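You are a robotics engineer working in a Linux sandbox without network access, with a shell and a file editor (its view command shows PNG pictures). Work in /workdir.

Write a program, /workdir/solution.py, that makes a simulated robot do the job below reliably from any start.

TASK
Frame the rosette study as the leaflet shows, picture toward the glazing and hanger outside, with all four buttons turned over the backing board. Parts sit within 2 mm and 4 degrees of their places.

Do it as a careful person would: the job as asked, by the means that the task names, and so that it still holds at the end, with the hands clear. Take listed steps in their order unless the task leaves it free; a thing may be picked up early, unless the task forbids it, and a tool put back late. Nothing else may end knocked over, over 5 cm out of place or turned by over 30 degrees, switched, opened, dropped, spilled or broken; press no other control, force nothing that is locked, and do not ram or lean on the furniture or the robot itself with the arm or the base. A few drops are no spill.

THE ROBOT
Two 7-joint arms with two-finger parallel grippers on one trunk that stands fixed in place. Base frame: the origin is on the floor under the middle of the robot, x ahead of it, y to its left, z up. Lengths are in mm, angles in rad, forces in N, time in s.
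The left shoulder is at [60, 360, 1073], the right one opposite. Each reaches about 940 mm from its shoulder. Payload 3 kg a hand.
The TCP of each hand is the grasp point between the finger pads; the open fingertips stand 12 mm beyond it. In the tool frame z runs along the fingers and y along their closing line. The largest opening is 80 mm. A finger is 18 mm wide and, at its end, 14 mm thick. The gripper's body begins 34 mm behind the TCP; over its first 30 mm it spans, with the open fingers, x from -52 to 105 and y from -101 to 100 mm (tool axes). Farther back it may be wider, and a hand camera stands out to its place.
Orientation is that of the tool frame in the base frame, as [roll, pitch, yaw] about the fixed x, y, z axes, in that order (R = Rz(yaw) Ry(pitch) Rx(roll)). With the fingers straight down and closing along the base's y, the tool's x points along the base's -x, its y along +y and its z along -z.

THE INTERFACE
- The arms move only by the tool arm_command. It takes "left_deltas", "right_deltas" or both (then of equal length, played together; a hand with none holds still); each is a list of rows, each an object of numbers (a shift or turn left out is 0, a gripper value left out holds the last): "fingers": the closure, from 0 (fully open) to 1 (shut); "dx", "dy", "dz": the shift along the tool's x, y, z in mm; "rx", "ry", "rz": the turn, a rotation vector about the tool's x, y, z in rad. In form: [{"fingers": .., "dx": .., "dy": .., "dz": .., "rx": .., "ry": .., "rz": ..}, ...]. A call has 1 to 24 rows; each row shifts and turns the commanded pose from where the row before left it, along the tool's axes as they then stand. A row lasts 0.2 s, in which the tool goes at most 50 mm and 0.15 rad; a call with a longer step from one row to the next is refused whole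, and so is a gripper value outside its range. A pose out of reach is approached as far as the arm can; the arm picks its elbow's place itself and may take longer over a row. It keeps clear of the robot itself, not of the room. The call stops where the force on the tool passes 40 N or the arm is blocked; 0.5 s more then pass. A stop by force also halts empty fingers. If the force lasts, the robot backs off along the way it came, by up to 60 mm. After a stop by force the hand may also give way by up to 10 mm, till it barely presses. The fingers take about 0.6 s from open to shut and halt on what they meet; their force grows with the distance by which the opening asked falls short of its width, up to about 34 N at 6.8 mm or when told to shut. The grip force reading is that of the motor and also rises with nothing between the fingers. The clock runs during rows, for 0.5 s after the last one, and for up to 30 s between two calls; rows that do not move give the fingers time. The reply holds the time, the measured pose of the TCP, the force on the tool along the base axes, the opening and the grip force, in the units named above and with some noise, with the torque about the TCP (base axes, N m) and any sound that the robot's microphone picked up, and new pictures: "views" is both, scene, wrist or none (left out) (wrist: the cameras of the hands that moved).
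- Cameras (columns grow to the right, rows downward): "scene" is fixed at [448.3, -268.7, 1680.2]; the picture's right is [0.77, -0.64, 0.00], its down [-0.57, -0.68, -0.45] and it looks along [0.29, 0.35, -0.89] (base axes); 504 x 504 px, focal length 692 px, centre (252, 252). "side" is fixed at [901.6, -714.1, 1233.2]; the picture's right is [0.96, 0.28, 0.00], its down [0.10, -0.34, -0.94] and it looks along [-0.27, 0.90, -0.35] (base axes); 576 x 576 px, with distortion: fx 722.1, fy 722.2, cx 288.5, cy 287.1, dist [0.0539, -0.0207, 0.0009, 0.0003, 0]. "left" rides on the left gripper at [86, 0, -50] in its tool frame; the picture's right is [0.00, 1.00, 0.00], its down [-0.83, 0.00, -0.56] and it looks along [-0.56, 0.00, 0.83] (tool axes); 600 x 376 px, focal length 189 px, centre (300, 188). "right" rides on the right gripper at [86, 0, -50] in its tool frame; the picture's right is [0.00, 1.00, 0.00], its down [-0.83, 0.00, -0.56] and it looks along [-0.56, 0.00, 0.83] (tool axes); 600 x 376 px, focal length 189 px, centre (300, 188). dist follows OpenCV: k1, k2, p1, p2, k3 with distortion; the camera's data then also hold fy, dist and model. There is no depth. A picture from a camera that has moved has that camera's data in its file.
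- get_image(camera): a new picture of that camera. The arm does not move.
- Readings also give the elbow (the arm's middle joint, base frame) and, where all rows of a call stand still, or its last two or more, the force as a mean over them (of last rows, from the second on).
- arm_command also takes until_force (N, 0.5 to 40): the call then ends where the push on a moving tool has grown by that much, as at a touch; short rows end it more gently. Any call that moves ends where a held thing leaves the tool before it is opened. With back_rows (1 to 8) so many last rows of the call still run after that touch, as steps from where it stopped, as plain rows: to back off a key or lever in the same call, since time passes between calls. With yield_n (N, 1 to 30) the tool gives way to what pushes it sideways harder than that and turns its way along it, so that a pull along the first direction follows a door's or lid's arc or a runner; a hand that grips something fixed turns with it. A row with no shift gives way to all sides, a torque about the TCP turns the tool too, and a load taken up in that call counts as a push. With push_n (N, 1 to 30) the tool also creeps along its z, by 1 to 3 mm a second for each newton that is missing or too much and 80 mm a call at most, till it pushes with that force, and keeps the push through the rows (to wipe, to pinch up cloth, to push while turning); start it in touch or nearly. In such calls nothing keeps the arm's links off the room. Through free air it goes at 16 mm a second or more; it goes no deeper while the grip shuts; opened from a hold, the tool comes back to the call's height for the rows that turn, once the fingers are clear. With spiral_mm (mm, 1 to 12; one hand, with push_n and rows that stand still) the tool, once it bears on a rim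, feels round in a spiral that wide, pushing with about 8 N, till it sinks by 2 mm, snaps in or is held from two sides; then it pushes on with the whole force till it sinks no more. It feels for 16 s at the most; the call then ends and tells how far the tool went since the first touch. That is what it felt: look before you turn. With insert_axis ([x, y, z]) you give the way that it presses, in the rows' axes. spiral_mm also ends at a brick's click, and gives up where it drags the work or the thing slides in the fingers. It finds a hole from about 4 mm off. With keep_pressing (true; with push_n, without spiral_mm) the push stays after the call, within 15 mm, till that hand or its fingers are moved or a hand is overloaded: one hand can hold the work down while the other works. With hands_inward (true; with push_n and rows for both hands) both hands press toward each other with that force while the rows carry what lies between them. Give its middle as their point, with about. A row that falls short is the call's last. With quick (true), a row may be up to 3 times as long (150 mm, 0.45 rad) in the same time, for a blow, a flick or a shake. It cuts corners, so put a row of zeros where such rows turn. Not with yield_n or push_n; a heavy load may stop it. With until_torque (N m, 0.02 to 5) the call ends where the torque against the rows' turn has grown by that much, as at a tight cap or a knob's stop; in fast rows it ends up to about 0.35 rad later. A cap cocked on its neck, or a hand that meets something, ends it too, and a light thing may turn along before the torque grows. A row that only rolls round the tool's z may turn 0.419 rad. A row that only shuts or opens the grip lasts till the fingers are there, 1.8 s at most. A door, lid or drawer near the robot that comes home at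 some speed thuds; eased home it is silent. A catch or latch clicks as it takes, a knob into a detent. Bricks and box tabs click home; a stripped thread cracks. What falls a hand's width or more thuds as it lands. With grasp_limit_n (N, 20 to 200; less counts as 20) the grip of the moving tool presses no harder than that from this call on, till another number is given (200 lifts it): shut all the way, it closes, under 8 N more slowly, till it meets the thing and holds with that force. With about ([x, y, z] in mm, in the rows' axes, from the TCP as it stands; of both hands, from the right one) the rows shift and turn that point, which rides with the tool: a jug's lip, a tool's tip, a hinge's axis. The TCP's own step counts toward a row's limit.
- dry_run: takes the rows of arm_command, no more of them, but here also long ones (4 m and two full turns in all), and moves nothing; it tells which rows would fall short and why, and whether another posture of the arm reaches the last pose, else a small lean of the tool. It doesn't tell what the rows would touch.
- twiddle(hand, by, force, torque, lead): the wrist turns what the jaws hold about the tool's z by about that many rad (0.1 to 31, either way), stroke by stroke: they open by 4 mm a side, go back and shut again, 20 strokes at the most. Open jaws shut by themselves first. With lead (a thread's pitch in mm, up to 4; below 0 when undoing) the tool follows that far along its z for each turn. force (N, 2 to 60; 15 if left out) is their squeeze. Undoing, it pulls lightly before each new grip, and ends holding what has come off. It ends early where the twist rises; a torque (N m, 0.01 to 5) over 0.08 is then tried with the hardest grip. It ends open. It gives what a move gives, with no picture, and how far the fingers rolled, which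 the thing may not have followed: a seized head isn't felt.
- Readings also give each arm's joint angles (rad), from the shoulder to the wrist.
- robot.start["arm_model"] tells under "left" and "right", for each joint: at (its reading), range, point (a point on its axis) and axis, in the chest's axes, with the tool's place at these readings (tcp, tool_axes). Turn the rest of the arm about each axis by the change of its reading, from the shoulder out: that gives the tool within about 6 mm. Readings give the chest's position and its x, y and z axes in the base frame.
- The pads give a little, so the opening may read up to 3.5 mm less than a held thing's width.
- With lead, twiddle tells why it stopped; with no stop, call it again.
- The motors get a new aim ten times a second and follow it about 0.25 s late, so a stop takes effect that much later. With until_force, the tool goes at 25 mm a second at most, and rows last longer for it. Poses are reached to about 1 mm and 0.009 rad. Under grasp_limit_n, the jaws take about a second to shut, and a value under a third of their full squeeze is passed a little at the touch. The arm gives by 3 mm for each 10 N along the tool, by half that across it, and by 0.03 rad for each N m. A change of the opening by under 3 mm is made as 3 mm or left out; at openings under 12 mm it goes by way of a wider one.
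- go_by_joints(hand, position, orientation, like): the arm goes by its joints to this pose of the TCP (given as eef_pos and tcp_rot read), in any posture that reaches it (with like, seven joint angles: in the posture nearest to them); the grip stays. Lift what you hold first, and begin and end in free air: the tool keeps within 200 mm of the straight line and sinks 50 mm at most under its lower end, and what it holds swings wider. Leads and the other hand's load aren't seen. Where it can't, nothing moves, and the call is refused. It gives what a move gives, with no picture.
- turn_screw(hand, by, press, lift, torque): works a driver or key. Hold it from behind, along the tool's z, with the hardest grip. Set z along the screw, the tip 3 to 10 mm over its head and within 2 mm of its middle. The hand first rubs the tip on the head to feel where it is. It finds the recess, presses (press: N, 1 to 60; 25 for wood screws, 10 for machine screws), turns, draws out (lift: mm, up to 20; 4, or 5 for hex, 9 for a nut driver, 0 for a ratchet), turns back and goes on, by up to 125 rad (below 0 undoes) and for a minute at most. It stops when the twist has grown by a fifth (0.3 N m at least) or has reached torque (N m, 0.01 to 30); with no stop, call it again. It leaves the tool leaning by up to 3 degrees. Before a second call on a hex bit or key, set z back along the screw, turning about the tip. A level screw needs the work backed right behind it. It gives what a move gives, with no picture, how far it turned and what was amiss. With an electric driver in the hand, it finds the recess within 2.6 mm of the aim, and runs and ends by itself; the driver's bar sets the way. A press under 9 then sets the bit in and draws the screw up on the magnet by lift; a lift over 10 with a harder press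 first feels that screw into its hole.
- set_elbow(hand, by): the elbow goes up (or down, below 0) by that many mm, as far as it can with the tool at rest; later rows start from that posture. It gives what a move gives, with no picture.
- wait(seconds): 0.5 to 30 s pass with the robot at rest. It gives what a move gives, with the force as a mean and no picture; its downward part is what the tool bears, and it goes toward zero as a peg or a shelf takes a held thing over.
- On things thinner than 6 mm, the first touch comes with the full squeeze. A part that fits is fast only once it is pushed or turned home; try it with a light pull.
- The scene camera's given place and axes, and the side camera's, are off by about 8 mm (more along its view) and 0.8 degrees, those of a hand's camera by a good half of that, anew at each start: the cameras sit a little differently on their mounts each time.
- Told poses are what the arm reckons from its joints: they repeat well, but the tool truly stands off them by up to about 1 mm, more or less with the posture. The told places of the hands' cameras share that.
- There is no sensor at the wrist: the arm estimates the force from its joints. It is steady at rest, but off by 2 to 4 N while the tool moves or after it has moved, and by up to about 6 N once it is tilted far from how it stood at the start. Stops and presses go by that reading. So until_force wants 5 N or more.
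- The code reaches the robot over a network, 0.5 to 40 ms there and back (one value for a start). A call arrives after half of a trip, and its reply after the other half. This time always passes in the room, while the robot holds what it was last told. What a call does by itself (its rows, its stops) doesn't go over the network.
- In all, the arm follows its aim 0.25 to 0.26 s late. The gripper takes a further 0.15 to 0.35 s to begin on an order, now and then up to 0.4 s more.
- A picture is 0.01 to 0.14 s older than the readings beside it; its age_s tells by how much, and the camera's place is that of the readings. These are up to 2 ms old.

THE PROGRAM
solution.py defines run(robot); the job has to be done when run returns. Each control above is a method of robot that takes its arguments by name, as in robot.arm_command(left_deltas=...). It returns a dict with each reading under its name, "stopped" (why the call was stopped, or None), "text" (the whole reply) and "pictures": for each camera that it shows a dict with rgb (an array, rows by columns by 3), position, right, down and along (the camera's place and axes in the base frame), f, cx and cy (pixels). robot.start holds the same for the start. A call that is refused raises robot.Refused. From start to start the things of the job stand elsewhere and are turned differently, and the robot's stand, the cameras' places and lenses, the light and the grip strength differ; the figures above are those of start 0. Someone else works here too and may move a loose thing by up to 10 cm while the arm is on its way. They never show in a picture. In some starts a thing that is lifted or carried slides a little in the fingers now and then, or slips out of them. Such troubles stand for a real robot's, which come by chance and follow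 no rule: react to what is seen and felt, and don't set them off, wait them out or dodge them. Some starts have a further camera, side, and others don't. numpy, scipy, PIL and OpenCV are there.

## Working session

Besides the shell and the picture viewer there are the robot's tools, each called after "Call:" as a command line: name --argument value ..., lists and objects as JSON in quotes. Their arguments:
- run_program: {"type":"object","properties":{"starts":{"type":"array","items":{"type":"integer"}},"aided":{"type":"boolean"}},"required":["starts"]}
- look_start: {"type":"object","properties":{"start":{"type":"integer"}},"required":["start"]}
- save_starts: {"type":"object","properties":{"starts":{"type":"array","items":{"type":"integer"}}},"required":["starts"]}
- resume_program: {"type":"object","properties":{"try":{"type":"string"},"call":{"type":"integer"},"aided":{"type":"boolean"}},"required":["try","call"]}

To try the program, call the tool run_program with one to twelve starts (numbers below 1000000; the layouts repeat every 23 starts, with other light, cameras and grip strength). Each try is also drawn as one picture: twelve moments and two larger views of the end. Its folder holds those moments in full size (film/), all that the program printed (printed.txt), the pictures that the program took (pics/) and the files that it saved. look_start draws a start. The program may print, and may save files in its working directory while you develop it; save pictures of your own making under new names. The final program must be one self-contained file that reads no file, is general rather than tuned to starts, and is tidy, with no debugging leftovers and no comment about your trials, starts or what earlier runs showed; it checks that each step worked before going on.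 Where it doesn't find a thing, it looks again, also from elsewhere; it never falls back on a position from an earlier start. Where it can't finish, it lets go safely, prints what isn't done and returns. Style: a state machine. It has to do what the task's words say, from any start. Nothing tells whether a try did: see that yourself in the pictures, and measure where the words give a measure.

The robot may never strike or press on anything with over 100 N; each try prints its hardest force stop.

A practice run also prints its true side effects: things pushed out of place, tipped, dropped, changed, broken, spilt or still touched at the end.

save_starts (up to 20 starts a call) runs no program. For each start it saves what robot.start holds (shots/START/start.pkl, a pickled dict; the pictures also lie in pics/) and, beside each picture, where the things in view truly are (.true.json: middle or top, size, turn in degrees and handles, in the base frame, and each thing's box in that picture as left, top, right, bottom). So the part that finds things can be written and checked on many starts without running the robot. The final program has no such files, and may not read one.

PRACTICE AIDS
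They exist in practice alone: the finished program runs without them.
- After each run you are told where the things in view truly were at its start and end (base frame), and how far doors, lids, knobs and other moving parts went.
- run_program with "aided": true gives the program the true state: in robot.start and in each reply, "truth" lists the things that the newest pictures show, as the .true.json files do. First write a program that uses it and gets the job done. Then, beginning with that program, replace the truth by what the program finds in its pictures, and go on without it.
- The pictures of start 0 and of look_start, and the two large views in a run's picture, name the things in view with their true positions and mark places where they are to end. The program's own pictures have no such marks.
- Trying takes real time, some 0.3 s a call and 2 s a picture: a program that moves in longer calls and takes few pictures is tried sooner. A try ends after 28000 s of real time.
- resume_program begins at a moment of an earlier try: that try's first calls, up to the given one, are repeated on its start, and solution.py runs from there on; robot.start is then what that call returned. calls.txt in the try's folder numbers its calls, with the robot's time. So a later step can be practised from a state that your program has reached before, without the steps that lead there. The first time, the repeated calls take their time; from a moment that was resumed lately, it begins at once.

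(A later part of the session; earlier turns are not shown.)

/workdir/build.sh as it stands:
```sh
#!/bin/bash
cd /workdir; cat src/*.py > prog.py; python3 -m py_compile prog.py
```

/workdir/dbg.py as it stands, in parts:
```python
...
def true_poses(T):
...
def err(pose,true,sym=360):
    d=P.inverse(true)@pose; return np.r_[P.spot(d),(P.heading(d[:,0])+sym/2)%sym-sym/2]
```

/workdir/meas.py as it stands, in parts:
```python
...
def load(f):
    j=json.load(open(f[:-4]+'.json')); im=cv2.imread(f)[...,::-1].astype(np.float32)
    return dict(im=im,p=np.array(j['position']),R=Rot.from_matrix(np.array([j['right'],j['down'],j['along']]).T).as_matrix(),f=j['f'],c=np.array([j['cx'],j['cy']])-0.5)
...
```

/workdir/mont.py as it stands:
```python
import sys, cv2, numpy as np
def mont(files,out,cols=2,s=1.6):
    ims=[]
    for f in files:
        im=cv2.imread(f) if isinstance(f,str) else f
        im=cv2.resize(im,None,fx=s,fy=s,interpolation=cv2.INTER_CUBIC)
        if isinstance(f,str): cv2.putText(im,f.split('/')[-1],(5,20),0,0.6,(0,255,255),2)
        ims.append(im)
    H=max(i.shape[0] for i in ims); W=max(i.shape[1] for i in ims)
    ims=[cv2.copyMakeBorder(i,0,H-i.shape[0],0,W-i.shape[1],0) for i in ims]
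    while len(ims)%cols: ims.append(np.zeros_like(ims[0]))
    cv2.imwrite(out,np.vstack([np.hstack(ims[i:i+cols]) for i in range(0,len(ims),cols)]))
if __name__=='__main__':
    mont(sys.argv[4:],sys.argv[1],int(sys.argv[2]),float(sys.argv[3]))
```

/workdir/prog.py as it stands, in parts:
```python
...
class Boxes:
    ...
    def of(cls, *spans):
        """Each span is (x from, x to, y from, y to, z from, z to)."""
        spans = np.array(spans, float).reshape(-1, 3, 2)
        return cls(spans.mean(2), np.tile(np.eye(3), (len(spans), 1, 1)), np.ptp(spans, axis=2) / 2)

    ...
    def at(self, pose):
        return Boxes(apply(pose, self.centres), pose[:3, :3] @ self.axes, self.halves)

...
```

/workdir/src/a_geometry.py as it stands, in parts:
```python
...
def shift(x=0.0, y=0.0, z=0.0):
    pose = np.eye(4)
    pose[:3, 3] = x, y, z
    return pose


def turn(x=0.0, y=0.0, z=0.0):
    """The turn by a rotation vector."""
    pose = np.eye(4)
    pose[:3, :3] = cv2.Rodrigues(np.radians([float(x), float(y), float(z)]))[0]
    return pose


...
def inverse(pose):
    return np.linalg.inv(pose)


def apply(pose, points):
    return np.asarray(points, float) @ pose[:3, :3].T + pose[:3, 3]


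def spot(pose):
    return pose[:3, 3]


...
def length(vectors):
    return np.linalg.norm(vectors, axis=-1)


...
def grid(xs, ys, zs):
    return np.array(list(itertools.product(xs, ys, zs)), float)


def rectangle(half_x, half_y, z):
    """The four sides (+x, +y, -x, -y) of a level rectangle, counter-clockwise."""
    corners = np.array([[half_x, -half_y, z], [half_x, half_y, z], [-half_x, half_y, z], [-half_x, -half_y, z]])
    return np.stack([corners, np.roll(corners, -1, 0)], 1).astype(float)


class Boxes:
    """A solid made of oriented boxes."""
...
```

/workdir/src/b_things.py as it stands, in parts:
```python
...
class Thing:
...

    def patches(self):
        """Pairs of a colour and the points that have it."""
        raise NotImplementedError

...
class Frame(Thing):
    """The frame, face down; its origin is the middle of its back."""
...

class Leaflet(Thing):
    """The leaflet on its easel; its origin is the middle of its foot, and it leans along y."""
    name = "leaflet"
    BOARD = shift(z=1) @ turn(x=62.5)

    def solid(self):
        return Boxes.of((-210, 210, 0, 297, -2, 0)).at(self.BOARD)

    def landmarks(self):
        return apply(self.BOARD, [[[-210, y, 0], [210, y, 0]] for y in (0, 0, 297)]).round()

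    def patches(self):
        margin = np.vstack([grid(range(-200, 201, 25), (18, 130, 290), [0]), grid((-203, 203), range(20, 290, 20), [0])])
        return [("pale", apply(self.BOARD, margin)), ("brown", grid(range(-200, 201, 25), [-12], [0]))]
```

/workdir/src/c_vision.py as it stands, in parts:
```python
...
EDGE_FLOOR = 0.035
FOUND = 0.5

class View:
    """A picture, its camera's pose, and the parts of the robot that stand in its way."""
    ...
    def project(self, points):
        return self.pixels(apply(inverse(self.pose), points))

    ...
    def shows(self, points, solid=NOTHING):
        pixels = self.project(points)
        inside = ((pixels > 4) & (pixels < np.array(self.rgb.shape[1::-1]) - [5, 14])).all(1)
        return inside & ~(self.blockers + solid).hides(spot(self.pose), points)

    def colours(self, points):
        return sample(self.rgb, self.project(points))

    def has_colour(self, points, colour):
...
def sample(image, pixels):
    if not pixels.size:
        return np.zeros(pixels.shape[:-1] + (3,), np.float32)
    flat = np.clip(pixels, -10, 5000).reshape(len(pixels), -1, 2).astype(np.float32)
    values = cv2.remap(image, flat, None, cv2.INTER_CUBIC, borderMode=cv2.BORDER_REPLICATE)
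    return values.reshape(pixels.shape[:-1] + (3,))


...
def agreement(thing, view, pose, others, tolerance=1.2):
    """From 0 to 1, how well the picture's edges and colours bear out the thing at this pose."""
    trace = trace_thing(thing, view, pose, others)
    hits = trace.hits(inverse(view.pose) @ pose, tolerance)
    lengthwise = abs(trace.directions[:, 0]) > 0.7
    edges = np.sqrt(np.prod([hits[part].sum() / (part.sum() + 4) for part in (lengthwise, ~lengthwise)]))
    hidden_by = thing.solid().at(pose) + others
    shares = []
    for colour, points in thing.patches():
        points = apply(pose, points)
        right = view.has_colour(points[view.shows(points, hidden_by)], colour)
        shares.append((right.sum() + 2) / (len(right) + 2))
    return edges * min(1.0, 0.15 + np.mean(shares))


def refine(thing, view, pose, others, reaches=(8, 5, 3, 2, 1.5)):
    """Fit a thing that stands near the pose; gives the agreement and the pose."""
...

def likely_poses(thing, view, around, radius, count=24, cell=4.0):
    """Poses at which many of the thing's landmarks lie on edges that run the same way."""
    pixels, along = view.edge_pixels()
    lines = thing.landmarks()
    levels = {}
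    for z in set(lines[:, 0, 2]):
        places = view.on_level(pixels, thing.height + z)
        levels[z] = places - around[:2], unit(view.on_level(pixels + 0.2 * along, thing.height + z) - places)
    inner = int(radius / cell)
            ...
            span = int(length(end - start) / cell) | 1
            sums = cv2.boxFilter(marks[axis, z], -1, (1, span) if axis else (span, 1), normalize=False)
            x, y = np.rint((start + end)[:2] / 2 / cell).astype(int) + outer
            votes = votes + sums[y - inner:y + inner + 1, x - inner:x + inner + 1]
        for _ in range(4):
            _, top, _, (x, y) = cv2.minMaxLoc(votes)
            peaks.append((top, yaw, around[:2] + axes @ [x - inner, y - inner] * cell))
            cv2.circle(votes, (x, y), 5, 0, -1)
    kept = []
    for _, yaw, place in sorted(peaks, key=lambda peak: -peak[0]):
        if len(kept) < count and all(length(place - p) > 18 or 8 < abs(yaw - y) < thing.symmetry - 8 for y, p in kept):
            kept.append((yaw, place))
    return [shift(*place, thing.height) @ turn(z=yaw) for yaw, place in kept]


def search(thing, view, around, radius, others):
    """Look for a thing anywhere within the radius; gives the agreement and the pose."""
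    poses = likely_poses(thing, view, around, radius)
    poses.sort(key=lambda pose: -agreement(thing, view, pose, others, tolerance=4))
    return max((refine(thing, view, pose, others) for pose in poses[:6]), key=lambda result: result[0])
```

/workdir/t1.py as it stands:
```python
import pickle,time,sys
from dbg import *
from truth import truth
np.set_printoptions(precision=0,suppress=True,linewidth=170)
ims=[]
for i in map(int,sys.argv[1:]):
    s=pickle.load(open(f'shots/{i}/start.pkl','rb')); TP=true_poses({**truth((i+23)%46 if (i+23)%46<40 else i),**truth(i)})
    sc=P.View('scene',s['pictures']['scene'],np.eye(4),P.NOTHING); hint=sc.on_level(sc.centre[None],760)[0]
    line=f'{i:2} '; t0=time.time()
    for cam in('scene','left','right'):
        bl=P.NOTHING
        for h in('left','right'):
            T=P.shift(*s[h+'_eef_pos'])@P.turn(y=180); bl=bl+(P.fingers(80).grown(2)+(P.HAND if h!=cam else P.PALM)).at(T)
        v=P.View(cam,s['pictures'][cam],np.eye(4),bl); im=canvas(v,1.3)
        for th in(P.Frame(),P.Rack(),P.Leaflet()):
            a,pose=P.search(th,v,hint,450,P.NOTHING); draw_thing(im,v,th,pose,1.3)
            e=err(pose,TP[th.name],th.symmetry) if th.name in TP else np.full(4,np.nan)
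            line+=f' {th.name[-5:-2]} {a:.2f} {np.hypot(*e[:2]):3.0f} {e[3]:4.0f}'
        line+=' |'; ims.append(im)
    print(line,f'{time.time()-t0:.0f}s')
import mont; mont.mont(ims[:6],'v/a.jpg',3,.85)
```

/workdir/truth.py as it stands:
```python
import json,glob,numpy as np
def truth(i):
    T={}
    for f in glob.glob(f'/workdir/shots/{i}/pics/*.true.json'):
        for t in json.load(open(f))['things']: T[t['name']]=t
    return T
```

View /workdir/v/a.jpg

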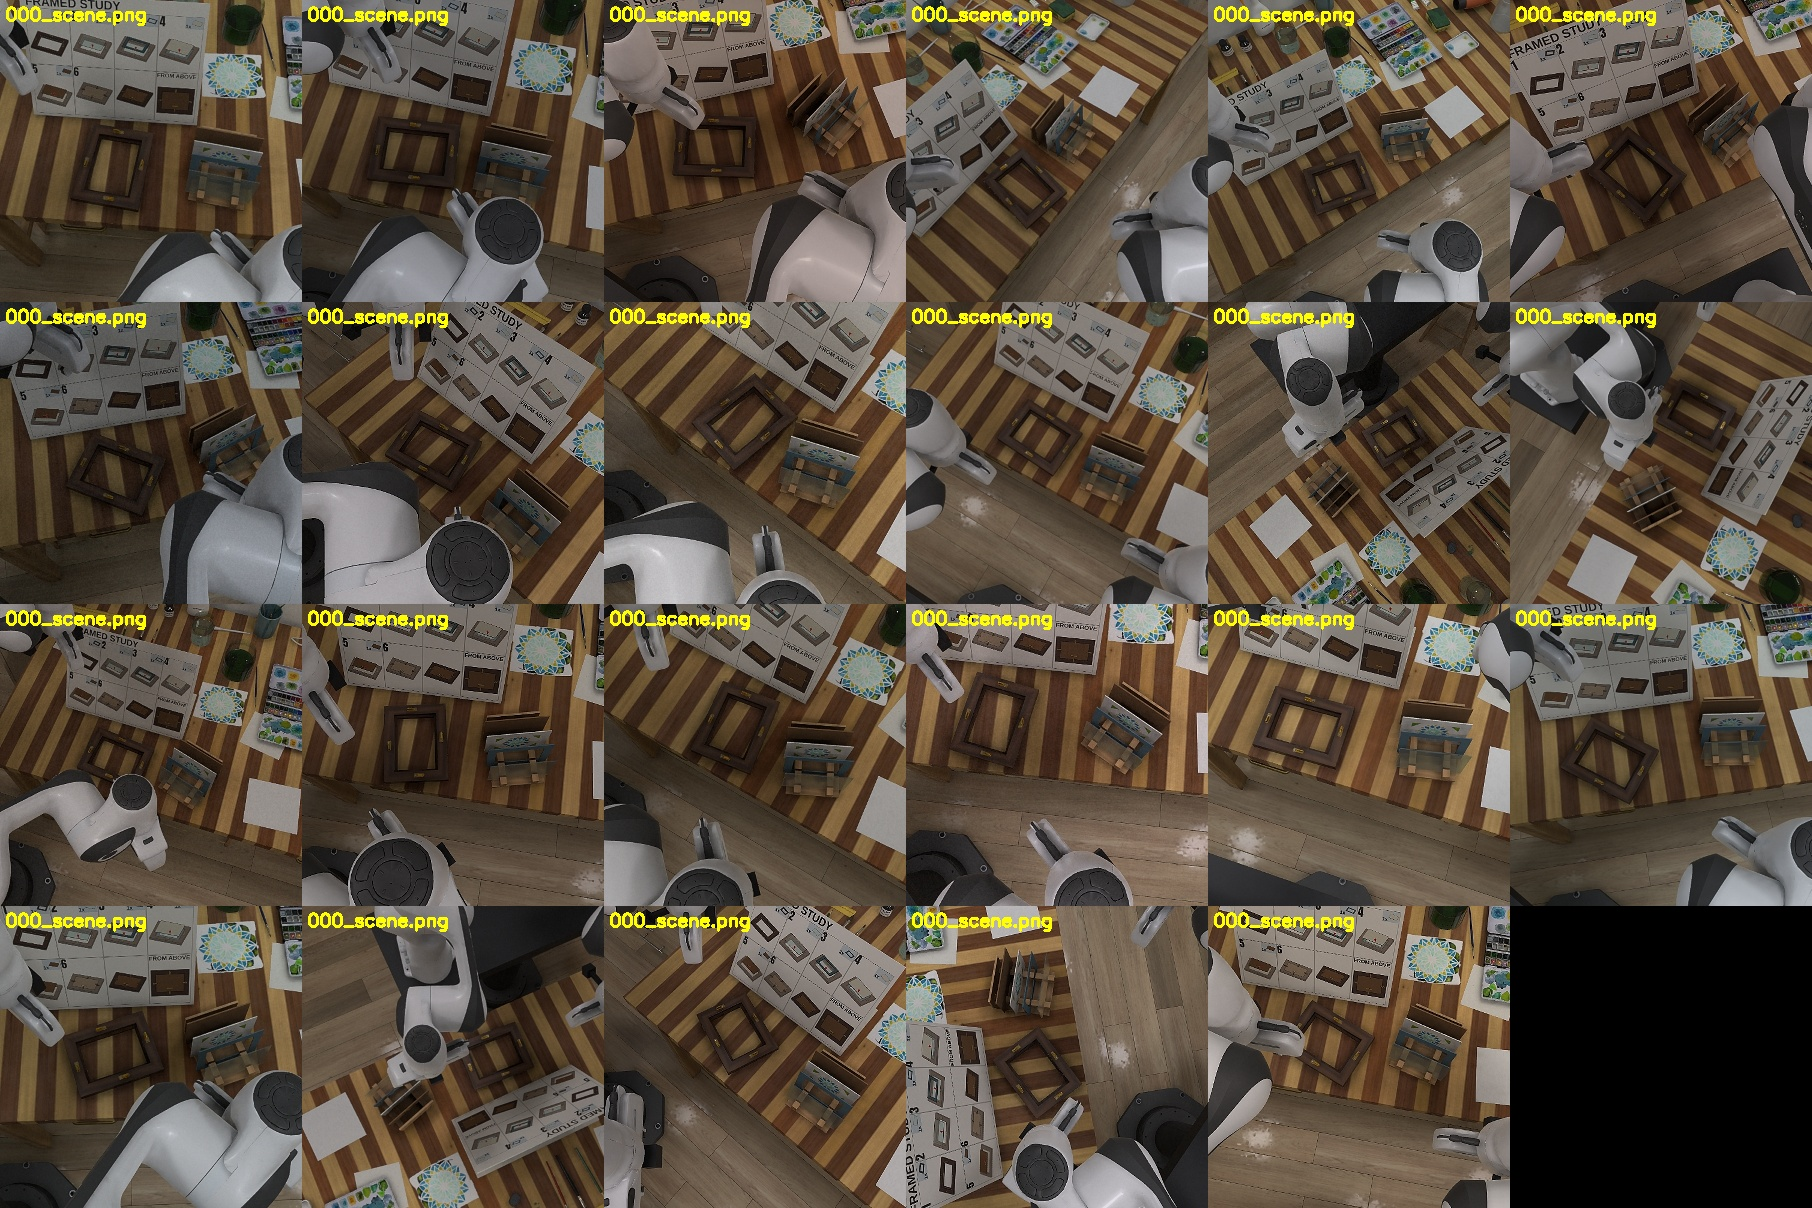

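```bash
cd /workdir && cat > t2.py <<'E'
import pickle,sys
from dbg import *
from truth import truth
import mont
ims=[]
for i,cam in ((0,'scene'),(17,'scene'),(9,'scene'),(16,'left'),(13,'left'),(22,'right')):
    s=pickle.load(open(f'shots/{i}/start.pkl','rb')); TP=true_poses({**truth((i+23)%46 if (i+23)%46<40 else i),**truth(i)})
    v=P.View(cam,s['pictures'][cam],np.eye(4),P.NOTHING)
    a,pose=P.search(P.Frame(),v,P.spot(TP['picture frame']),60,P.NOTHING)
    if abs(err(pose,TP['picture frame'])[3])>90: pose=pose@P.turn(z=180)
    L=pose@P.inverse(TP['picture frame'])@TP['leaflet']
    X,Y=np.meshgrid(np.arange(-250,250.),np.arange(330,-40.,-1))
    pts=P.apply(L@P.Leaflet.BOARD,np.stack([X,Y,0*X],-1).reshape(-1,3))
    im=P.sample(v.rgb,v.project(pts).reshape(*X.shape,2))
    im=np.clip(im[...,::-1]*1.4,0,255).astype('u1').copy()
    cv2.rectangle(im,(40,33),(460,330),(0,255,0),1)
    ims.append(im)
mont.mont(ims,'v/a.jpg',3,1.1)
E
./build.sh; python3 t2.py; cat shots/0/pics/000_scene.true.json | head -50
```

```text
{"time_s": 0.0, "things": [{"name": "picture frame", "centre": [651.0, 113.0, 769.0], "size": [204.0, 160.0, 18.0], "yaw": 39.0, "tilt": 0, "foot_top_z": [760.0, 778.0], "box": [117, 205, 257, 354]}, {"name": "glazing pane", "centre": [787.0, -103.0, 821.0], "size": [150.0, 106.0, 2.0], "yaw": -52.0, "tilt": 93, "foot_top_z": [768.0, 874.0], "box": [309, 282, 433, 339]}, {"name": "window mount", "centre": [817.0, -80.0, 821.0], "size": [150.0, 106.0, 3.0], "yaw": -52.0, "tilt": 95, "foot_top_z": [768.0, 874.0], "box": [313, 255, 436, 316]}, {"name": "rosette study", "centre": [844.0, -59.0, 821.0], "size": [150.0, 106.0, 2.0], "yaw": -52.0, "tilt": 93, "foot_top_z": [768.0, 874.0], "box": [317, 234, 438, 292]}, {"name": "backing board", "centre": [873.0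, -36.0, 821.0], "size": [150.0, 106.0, 5.0], "yaw": -52.0, "tilt": 93, "foot_top_z": [768.0, 874.0], "box": [321, 211, 441, 253]}, {"name": "back turn button", "centre": [602.0, 158.0, 782.0], "moves": "turns", "axis": [0.0, 0.0, 1.0], "pivot": [610.0, 164.0, 778.0], "now": 0.0, "shut_open": [0.0, 90.0], "box": [139, 262, 149, 279]}, {"name": "framing leaflet", "centre": [802.0, 285.0, 893.0], "size": [420.0, 193.0, 265.0], "yaw": -45.0, "tilt": 0, "foot_top_z": [760.0, 1025.0], "box": [32, 0, 351, 209]}, {"name": "right turn button", "centre": [713.0, 177.0, 782.0], "moves": "turns", "axis": [0.0, 0.0, 1.0], "pivot": [720.0, 169.0, 778.0], "now": 0.0, "shut_open": [0.0, 90.0], "box": [189, 215, 207, 224]}, {"name": "left turn button", "centre": [589.0, 50.0, 782.0], "moves": "turns", "axis": [0.0, 0.0, 1.0], "pivot": [583.0, 58.0, 778.0], "now": 0.0, "shut_open": [0.0, 90.0], "box": [171, 326, 190, 335]}, {"name": "front turn button", "centre": [701.0, 68.0, 782.0], "moves": "turns", "axis": [0.0, 0.0, 1.0], "pivot": [693.0, 62.0, 778.0], "now": 0.0, "shut_open": [0.0, 90.0], "box": [231, 265, 240, 284]}, {"name": "framing rack", "centre": [834.0, -66.0, 797.0], "size": [130.0, 164.0, 75.0], "yaw": -52.0, "tilt": 0, "foot_top_z": [760.0, 835.0], "box": [313, 209, 428, 352]}, {"name": "brush drawer", "centre": [640.0, 202.0, 648.0], "handles": [[508.0, 69.0, 665.0]], "moves": "slides", "axis": [-0.71, -0.71, 0.0], "now": 0.0, "shut_open": [0.0, 300.0], "box": [100, 373, 178, 388]}]}Traceback (most recent call last):
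  File "/workdir/t2.py", line 11, in <module>
    L=pose@P.inverse(TP['picture frame'])@TP['leaflet']
                                          ~~^^^^^^^^^^^
KeyError: 'leaflet'
```

View /workdir/v/a.jpg

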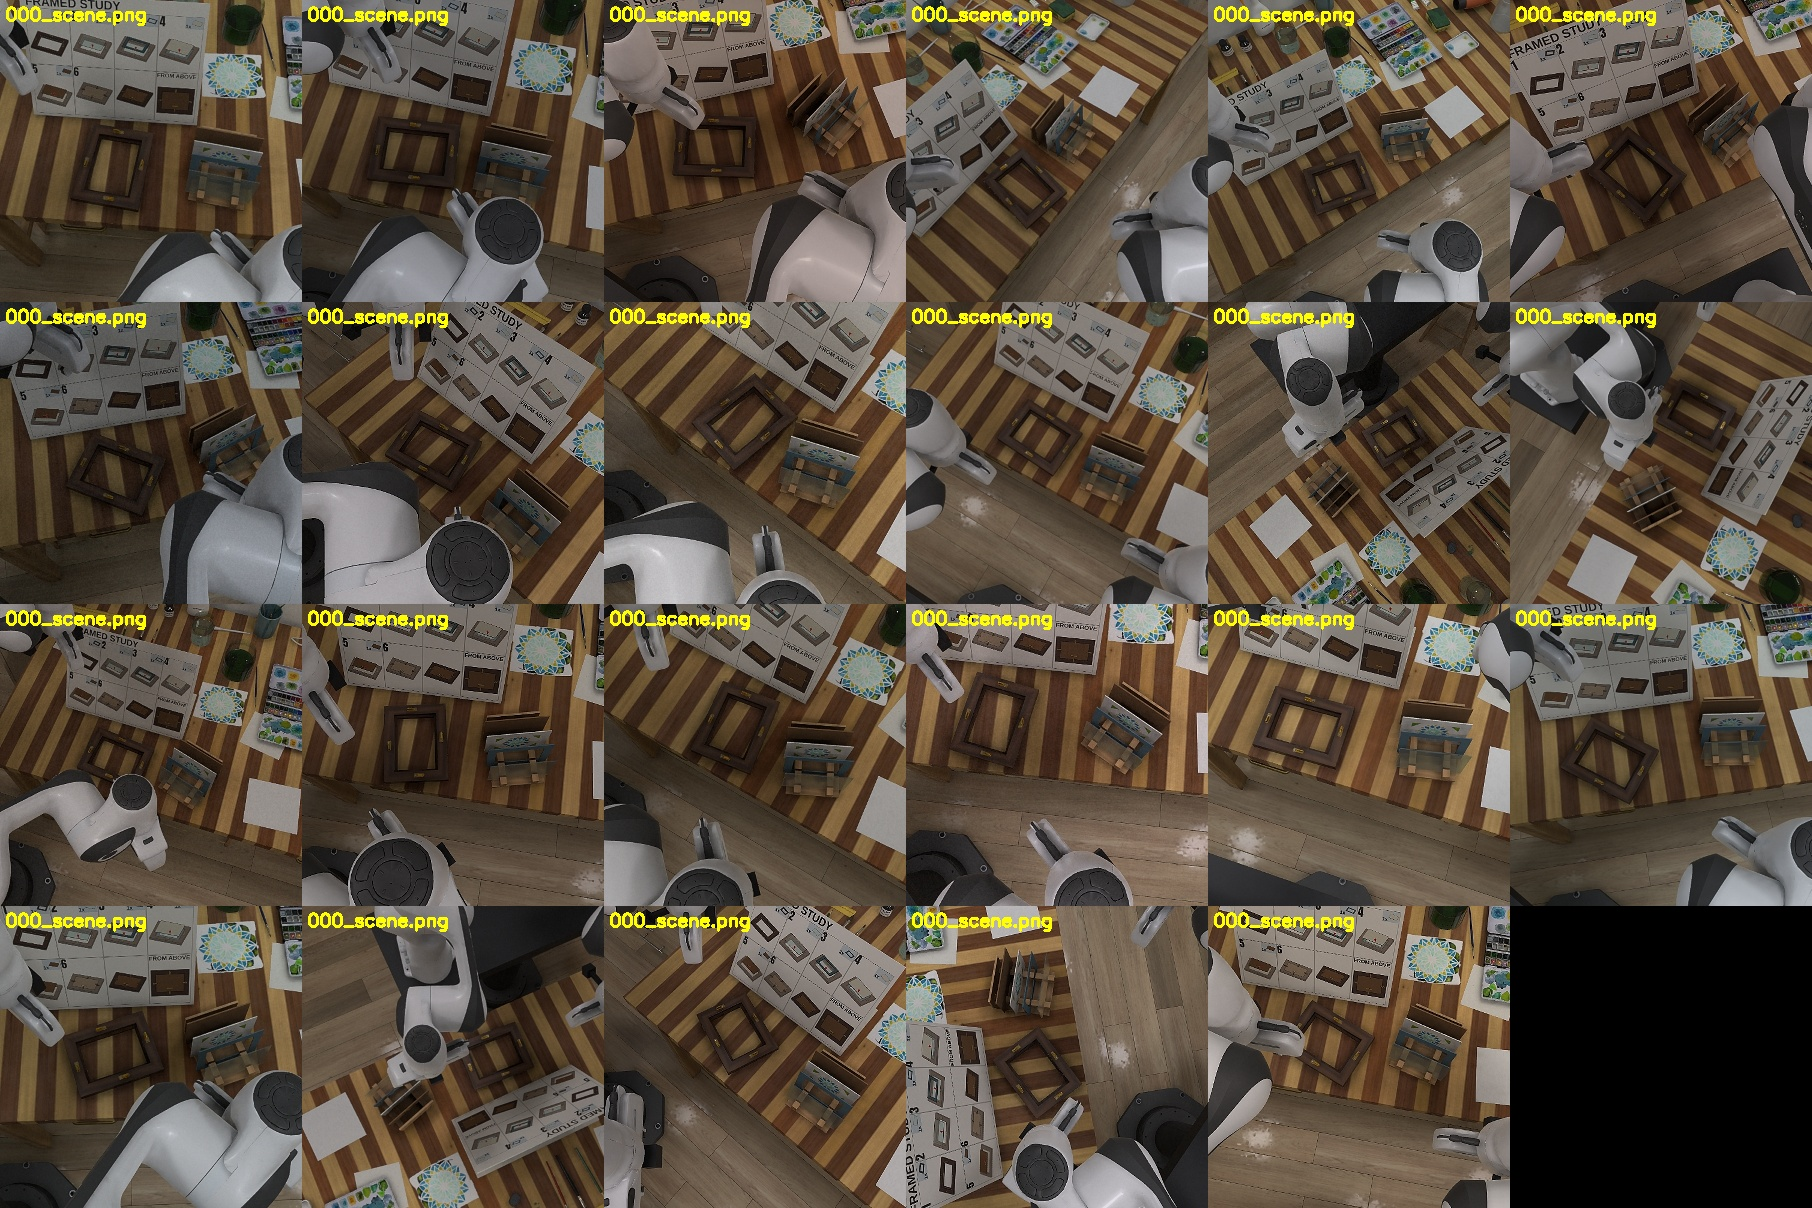

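```bash
cd /workdir && python3 - <<'E'
from truth import truth
print([i for i in range(40) if 'framing leaflet' in truth(i)])
E
sed -i "s/for i,cam in .*/for i,cam in [(i,'scene') for i in (0,17,9,12,6,4,7,20,32,35,29) if 'framing leaflet' in truth(i)][:4]+[(i,'left') for i in (16,13,22,9,8,15,14) if 'framing leaflet' in truth(i)][:2]:/" t2.py; python3 t2.py
```

```text
[0, 1, 2, 3, 4, 5, 6, 7, 8, 10, 11, 12, 13, 14, 15, 16, 17, 18, 19, 20, 21, 22, 23, 24, 25, 26, 27, 28, 29, 30, 31, 33, 34, 35, 36, 37, 38, 39]
```

View /workdir/v/a.jpg

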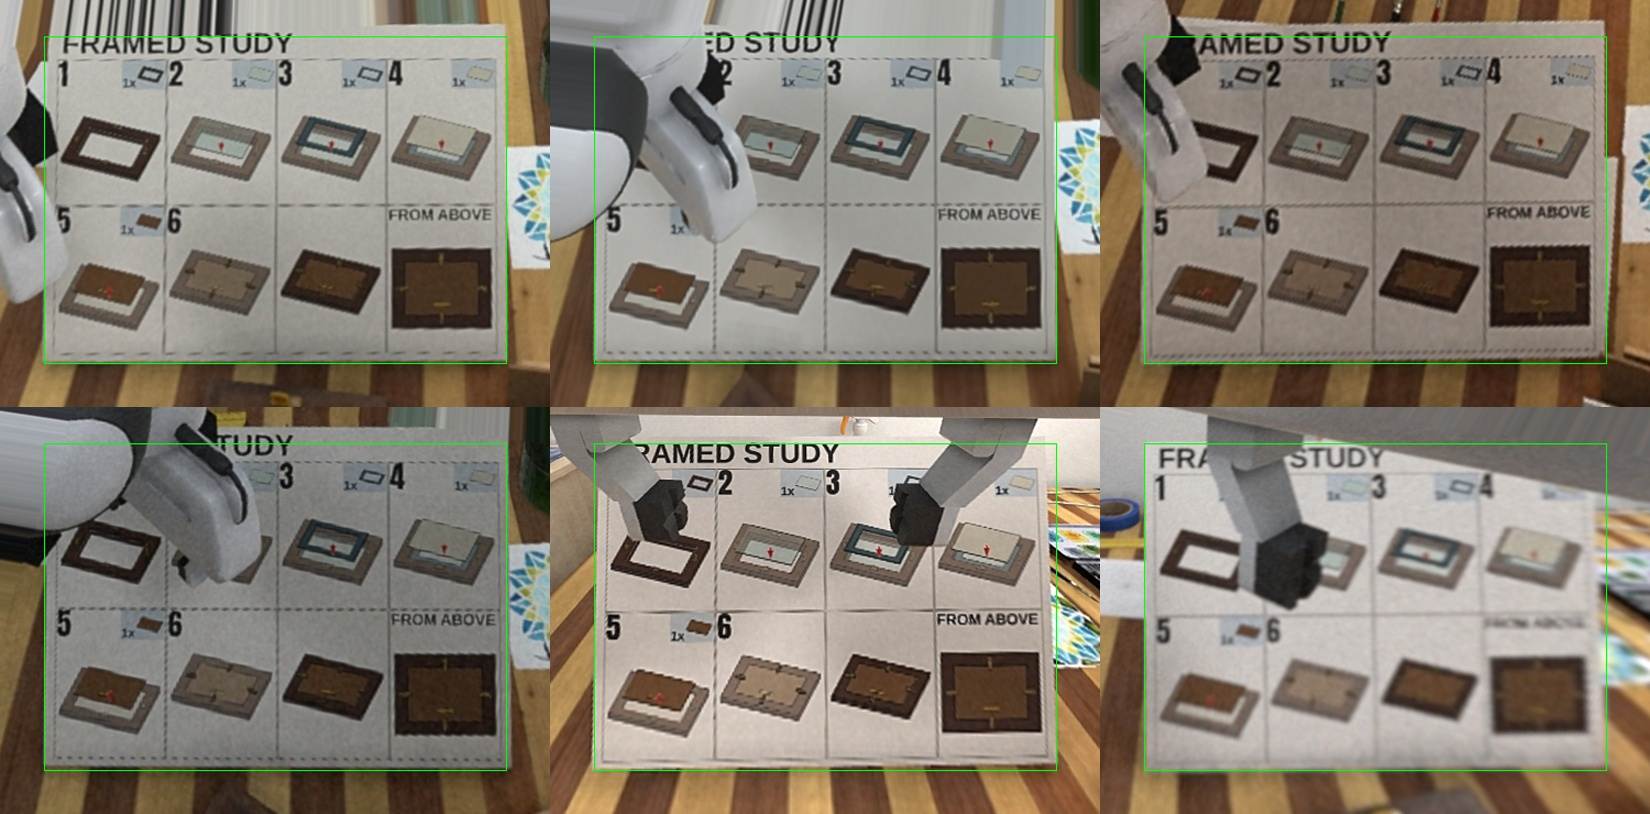

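```bash
cd /workdir && python3 - <<'E'
from truth import truth
import numpy as np
for i in range(23):
    T=truth(i); f=T['picture frame']; l=T.get('framing leaflet',{}).get('yaw',np.nan); r=T['backing board']['yaw']
    print(i,'frame',f['yaw'],'rel table',(f['yaw']-l+180)%360-180,'rel rack',(f['yaw']-r+180)%360-180, f['centre'][:2])
E
```

```text
0 frame 39.0 rel table 84.0 rel rack 91.0 [651.0, 113.0]
1 frame -38.0 rel table 7.0 rel rack 7.0 [595.0, 159.0]
2 frame -60.0 rel table -15.0 rel rack -49.0 [572.0, 40.0]
3 frame -144.0 rel table -99.0 rel rack -104.0 [693.0, -88.0]
4 frame 124.0 rel table 169.0 rel rack -169.0 [661.0, 1.0]
5 frame -155.0 rel table -65.0 rel rack -83.0 [486.0, -218.0]
6 frame 102.0 rel table 147.0 rel rack 128.0 [553.0, 124.0]
7 frame 147.0 rel table -168.0 rel rack -166.0 [583.0, 93.0]
8 frame 34.0 rel table 78.0 rel rack 60.0 [586.0, 79.0]
9 frame -94.0 rel table nan rel rack -11.0 [723.0, 142.0]
10 frame -99.0 rel table -8.0 rel rack -15.0 [487.0, -285.0]
11 frame -179.0 rel table -89.0 rel rack -56.0 [489.0, -255.0]
12 frame -51.0 rel table -5.0 rel rack 12.0 [652.0, 27.0]
13 frame -123.0 rel table -79.0 rel rack -92.0 [634.0, 103.0]
14 frame 53.0 rel table 97.0 rel rack 72.0 [658.0, 21.0]
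15 frame 34.0 rel table 79.0 rel rack 109.0 [570.0, 173.0]
16 frame -88.0 rel table 0.0 rel rack -9.0 [507.0, 163.0]
17 frame 99.0 rel table 144.0 rel rack 151.0 [566.0, 183.0]
18 frame 152.0 rel table -163.0 rel rack 179.0 [580.0, -10.0]
19 frame -94.0 rel table -4.0 rel rack -21.0 [442.0, -304.0]
20 frame -66.0 rel table -21.0 rel rack -25.0 [622.0, 64.0]
21 frame 163.0 rel table -152.0 rel rack -134.0 [633.0, 118.0]
22 frame -112.0 rel table -22.0 rel rack -7.0 [736.0, 130.0]
```

```bash
cd /workdir && python3 - <<'E'
import re
p='src/b_things.py'; s=open(p).read()
i=s.index('class Leaflet(Thing):')
s=s[:i]+'''class Leaflet(Thing):
    """The leaflet on its easel; its origin is the middle of its foot, and it leans along y."""
    name = "leaflet"
    BOARD = shift(z=1) @ turn(x=60)

    def solid(self):
        return Boxes.of((-210, 210, 0, 305, -2, 0)).at(self.BOARD)

    def likely_poses(self, view, around, radius):
        return poses_by_colour(self, view, around, radius)

    def patches(self):
        paper = np.vstack([grid(range(-195, 196, 26), (16, 157, 240), [0]), grid((-100, 0), (50, 110), [0])])
        drawings = np.vstack([grid((125, 150, 175), (55, 70, 85), [0]), grid((35, 50, 65), [70], [0])])
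        table = grid(range(-195, 196, 26), [-16], [0])
        return [("pale", apply(self.BOARD, paper)), ("brown", apply(self.BOARD, drawings)), ("brown", table)]


'''
s=s.replace('''    def patches(self):
        """Pairs of a colour''','''    def likely_poses(self, view, around, radius):
        return poses_by_edges(self, view, around, radius)

    def patches(self):
        """Pairs of a colour''')
open(p,'w').write(s)
p='src/c_vision.py'; s=open(p).read()
s=s.replace("FOUND = 0.5","FOUND = 0.6")
s=s.replace("(right.sum() + 2) / (len(right) + 2)","(right.sum() + 1) / (len(right) + 2)")
s=s.replace("def likely_poses(thing, view, around, radius, count=24, cell=4.0):","def poses_by_edges(thing, view, around, radius, cell=4.0):")
i=s.index("    kept = []\n")
s=s[:i]+'''    return distinct_poses(thing, peaks)


def poses_by_colour(thing, view, around, radius, cell=10.0):
    """Poses at which many of the thing's patches have their colours."""
    inner = int(radius / cell)
    outer = inner + int(max(length(points[:, :2]).max() for _, points in thing.patches()) / cell) + 1
    steps = np.arange(-outer, outer + 1) * cell
    marks, peaks = {}, []
    for colour, points in thing.patches():
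        for z in set(points[:, 2].round()):
            level = grid(around[0] + steps, around[1] + steps, [thing.height + z])
            marks[colour, z] = (view.shows(level) * (view.has_colour(level, colour) - 0.7)).reshape(len(steps), -1)
    for yaw in range(0, thing.symmetry, 4):
        votes = 0
        for colour, points in thing.patches():
            cells = np.rint(apply(turn(z=yaw), points)[:, :2] / cell).astype(int) + outer
            for (x, y), z in zip(cells, points[:, 2].round()):
                votes = votes + marks[colour, z][x - inner:x + inner + 1, y - inner:y + inner + 1]
        _, top, _, (y, x) = cv2.minMaxLoc(votes)
        peaks.append((top, yaw, around[:2] + np.array([x - inner, y - inner]) * cell))
    return distinct_poses(thing, peaks)[:4]


def distinct_poses(thing, peaks, count=24):
    """The best of (votes, yaw, place), without near twins."""
    kept = []
    for _, yaw, place in sorted(peaks, key=lambda peak: -peak[0]):
        if len(kept) < count and all(length(place - p) > 18 or 8 < abs(yaw - y) < thing.symmetry - 8 for y, p in kept):
            kept.append((yaw, place))
    return [shift(*place, thing.height) @ turn(z=yaw) for yaw, place in kept]


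def search(thing, view, around, radius, others):
    """Look for a thing anywhere within the radius; gives the agreement and the pose."""
    poses = thing.likely_poses(view, around, radius)
    poses.sort(key=lambda pose: -agreement(thing, view, pose, others, tolerance=4))
    return max((refine(thing, view, pose, others) for pose in poses[:6]), key=lambda result: result[0])


'''
open(p,'w').write(s)
E
./build.sh; python3 t1.py $(seq 0 39)
```

```text
 0  fra 0.93   1    0  ra 0.89   1    0 afl 0.55   8    1 | fra 0.89   4    0  ra 0.76   8    0 afl 0.78   1    0 | fra 0.94   4   -0  ra 0.31 315  -80 afl 0.84  13   -0 | 6s
 1  fra 0.96   6   -0  ra 0.86   7    1 afl 0.71   4   -1 | fra 0.87   8    1  ra 0.70  11    0 afl 0.88   7   -0 | fra 0.96   7   -0  ra 0.71   6    0 afl 0.80   9   -0 | 5s
 2  fra 0.95  19   -1  ra 0.79  19   -0 afl 0.91  25   -0 | fra 0.84   6   -1  ra 0.35 288 -132 afl 0.80   7   -0 | fra 0.77  17    0  ra 0.91   5    0 afl 0.85  10    0 | 5s
 3  fra 0.90   6    1  ra 0.91   7    1 afl 0.82   7    0 | fra 0.92   1   -0  ra 0.82   3   -1 afl 0.77  11   -0 | fra 0.93  12   -0  ra 0.89  13   -1 afl 0.83  90    0 | 5s
 4  fra 0.96  13   -0  ra 0.94  14    1 afl 0.78  12   -0 | fra 0.65  18   -0  ra 0.74  22    1 afl 0.66   6    0 | fra 0.95   6    0  ra 0.89   5    1 afl 0.72 110   -0 | 5s
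 5  fra 0.93  18    1  ra 0.82  17    1 afl 0.79  21    1 | fra 0.97   3    0  ra 0.34 288 -100 afl 0.95  12   -0 | fra 0.95   6    0  ra 0.94   4    0 afl 0.91  16   -1 | 6s
 6  fra 0.87   7    1  ra 0.91   8    0 afl 0.76   5    0 | fra 0.91   6    0  ra 0.84   6    0 afl 0.65   5    0 | fra 0.75   9    0  ra 0.90   8   -0 afl 0.89  20   -1 | 5s
 7  fra 0.96   6    0  ra 0.85   8    0 afl 0.76   8   -1 | fra 0.80   2    1  ra 0.76   5    1 afl 0.72   3    0 | fra 0.89   6    0  ra 0.65   1    0 afl 0.80   7    0 | 6s
 8  fra 0.93   5    0  ra 0.92   4    0 afl 0.72  10   -1 | fra 0.71   9   -0  ra 0.76   7    0 afl 0.82   5   -0 | fra 0.93   3   -0  ra 0.93   2    0 afl 0.55 269  -26 | 6s
 9  fra 0.96  12   -0  ra 0.87  12   -0 afl 0.70 nan  nan | fra 0.71   5   -0  ra 0.81   7   -1 afl 0.77 nan  nan | fra 0.92   1   -1  ra 0.92   1   -1 afl 0.23 nan  nan | 6s
10  fra 0.96  12    0  ra 0.79  12    1 afl 0.76  19   -0 | fra 0.84   4   -0  ra 0.33 545   38 afl 0.64  13   -1 | fra 0.91   1    0  ra 0.85   0    1 afl 0.88   0    1 | 6s
11  fra 0.95   8    1  ra 0.83   8    0 afl 0.62  92    0 | fra 0.95   2    0  ra 0.31 348  -57 afl 0.82  13    1 | fra 0.88   7   -0  ra 0.93   0   -0 afl 0.77   9    1 | 6s
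12  fra 0.93   4    0  ra 0.87   7    1 afl 0.65  16   -2 | fra 0.93   8   -0  ra 0.83  12    1 afl 0.63  12    0 | fra 0.94   7   -1  ra 0.36 243  -74 afl 0.57   7   12 | 6s
13  fra 0.96  22    1  ra 0.92  18    1 afl 0.89  20    1 | fra 0.91   3   -0  ra 0.38 248 -104 afl 0.85   3    0 | fra 0.96   6   -0  ra 0.41 248 -102 afl 0.36 696   -1 | 6s
14  fra 0.96  14   -0  ra 0.88  15   -0 afl 0.69  20   -1 | fra 0.92   4    1  ra 0.31  69   -2 afl 0.68   9    0 | fra 0.95   5   -0  ra 0.33 199  -29 afl 0.85   0   -1 | 5s
15  fra 0.94  13    0  ra 0.91  13    0 afl 0.92  15   -0 | fra 0.71   4    0  ra 0.83   8    0 afl 0.79  11   -0 | fra 0.96   3    1  ra 0.31 268  -59 afl 0.87   9   -0 | 5s
16  fra 0.77  21   -0  ra 0.88  15    0 afl 0.95  27    0 | fra 0.73   4    3  ra 0.45 222  168 afl 0.91   3   -0 | fra 0.41 332   88  ra 0.83   6    0 afl 0.71   7    0 | 5s
17  fra 0.95   2    0  ra 0.92   3    0 afl 0.95   4    0 | fra 0.93   2   -1  ra 0.79   3   -0 afl 0.76   3   -0 | fra 0.86  11   -0  ra 0.32 289  -78 afl 0.20 560 -180 | 6s
18  fra 0.96  22    0  ra 0.86  24   -0 afl 0.93  26    0 | fra 0.81   6   -0  ra 0.34 212  -19 afl 0.88   5   -0 | fra 0.79   9    1  ra 0.32 133 -108 afl 0.80   6    1 | 6s
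19  fra 0.91   5    0  ra 0.79   7    0 afl 0.97   7   -0 | fra 0.96   8    1  ra 0.30 357 -107 afl 0.86   6    0 | fra 0.93   3    0  ra 0.92   2   -0 afl 0.83   3    1 | 5s
20  fra 0.95  13   -1  ra 0.92  14   -0 afl 0.67  12    0 | fra 0.92   5   -0  ra 0.51  81    2 afl 0.94   7   -1 | fra 0.92   7   -1  ra 0.86   5   -0 afl 0.86  12   -1 | 5s
21  fra 0.94  12   -1  ra 0.96  14   -0 afl 0.77  16   -2 | fra 0.69   4   -0  ra 0.37 129   18 afl 0.65  12   -1 | fra 0.96  11    1  ra 0.93   8    1 afl 0.85   9    1 | 6s
22  fra 0.96  14   -1  ra 0.90   9   -1 afl 0.89  22   -2 | fra 0.92   4    0  ra 0.79   9    0 afl 0.60   3   -0 | fra 0.86  13    1  ra 0.39 158  105 afl 0.92  34    1 | 5s
23  fra 0.96  21   -0  ra 0.90  18   -1 afl 0.76  26   -1 | fra 0.97   4    1  ra 0.77   7    1 afl 0.92   8    1 | fra 0.76   8   -1  ra 0.28  74    0 afl 0.71  19   -2 | 6s
24  fra 0.91  21    0  ra 0.84  20    1 afl 0.93  21    0 | fra 0.91   4   -0  ra 0.83   4    0 afl 0.65   1   -0 | fra 0.92  10   -0  ra 0.85  10    0 afl 0.90  19   -0 | 5s
25  fra 0.95  16   -1  ra 0.80  20   -0 afl 0.89  15   -1 | fra 0.73   5    1  ra 0.65   8    2 afl 0.75   4   -0 | fra 0.85  18   -0  ra 0.45 158   53 afl 0.87   7    0 | 5s
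26  fra 0.96  14   -0  ra 0.83  13    0 afl 0.75  16    2 | fra 0.93   4   -1  ra 0.78   5   -1 afl 0.71   4    0 | fra 0.85   6   -1  ra 0.84   9   -1 afl 0.15  56  -94 | 5s
27  fra 0.96  12   -0  ra 0.92  13    0 afl 0.26 545 -160 | fra 0.97   3   -0  ra 0.37 278  -79 afl 0.79   2    0 | fra 0.88   9   -1  ra 0.45 392  111 afl 0.00  19   -6 | 5s
28  fra 0.95  22    1  ra 0.57  79   -4 afl 0.78  25   -2 | fra 0.94   2    0  ra 0.68   4    0 afl 0.88  10   -0 | fra 0.96   7    0  ra 0.87   7   -0 afl 0.79  21   -1 | 5s
29  fra 0.91   5   -0  ra 0.88   7   -0 afl 0.74  27   -0 | fra 0.95   5   -0  ra 0.86   7    0 afl 0.58  32    3 | fra 0.97   6    0  ra 0.84   6    0 afl 0.86  11   -0 | 5s
30  fra 0.96   9    0  ra 0.95   5    0 afl 0.93  11   -0 | fra 0.84   6    0  ra 0.73  10    0 afl 0.87 111    0 | fra 0.97   7    1  ra 0.32 279  -89 afl 0.72  21   13 | 5s
31  fra 0.72   8   -0  ra 0.85   7    1 afl 0.93   4    1 | fra 0.75  33  -90  ra 0.74  14    1 afl 0.87   5    0 | fra 0.94   6    0  ra 0.35 314 -105 afl 0.72  11   -0 | 5s
32  fra 0.85  10   -0  ra 0.87   9   -0 afl 0.57 nan  nan | fra 0.89   3   -1  ra 0.38 403  -97 afl 0.82 nan  nan | fra 0.89  10   -1  ra 0.82   6   -0 afl 0.79 nan  nan | 5s
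33  fra 0.90  16    0  ra 0.84  15    1 afl 0.70   9    0 | fra 0.94   7   -0  ra 0.26 368   84 afl 0.67   6   -1 | fra 0.92   3    0  ra 0.93   3    1 afl 0.91   6   -1 | 5s
34  fra 0.95  16    0  ra 0.96  15   -0 afl 0.90  15    0 | fra 0.96  10    0  ra 0.89   9   -0 afl 0.88  13    1 | fra 0.70  20   -1  ra 0.64   6   -0 afl 0.75   6   -0 | 5s
35  fra 0.94  26   -0  ra 0.91  24    1 afl 0.72  26    1 | fra 0.94   7   -0  ra 0.72   6    0 afl 0.74   3    0 | fra 0.88  10   -1  ra 0.34 162  107 afl 0.87  16   -1 | 5s
36  fra 0.92  13   -1  ra 0.90  13    0 afl 0.91  14    0 | fra 0.96   2   -0  ra 0.34  75   -3 afl 0.77   2    0 | fra 0.94   5   -0  ra 0.84   6    1 afl 0.75   9    1 | 5s
37  fra 0.96  12    0  ra 0.92  10   -0 afl 0.92  23   -1 | fra 0.95   5    0  ra 0.40 132  -25 afl 0.86   5   -0 | fra 0.95   7   -0  ra 0.31 210 -116 afl 0.92  10   -0 | 5s
38  fra 0.96  19   -0  ra 0.96  16    0 afl 0.76  36   -1 | fra 0.96   3    0  ra 0.93   4    0 afl 0.85   3   -1 | fra 0.64  10    1  ra 0.79   5    0 afl 0.83   9    0 | 5s
39  fra 0.90  17   -1  ra 0.86  17   -0 afl 0.60  86   -1 | fra 0.68   3   -1  ra 0.67  10    0 afl 0.58   2    1 | fra 0.95   3   -0  ra 0.89   0    0 afl 0.56  13    0 | 5s
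```

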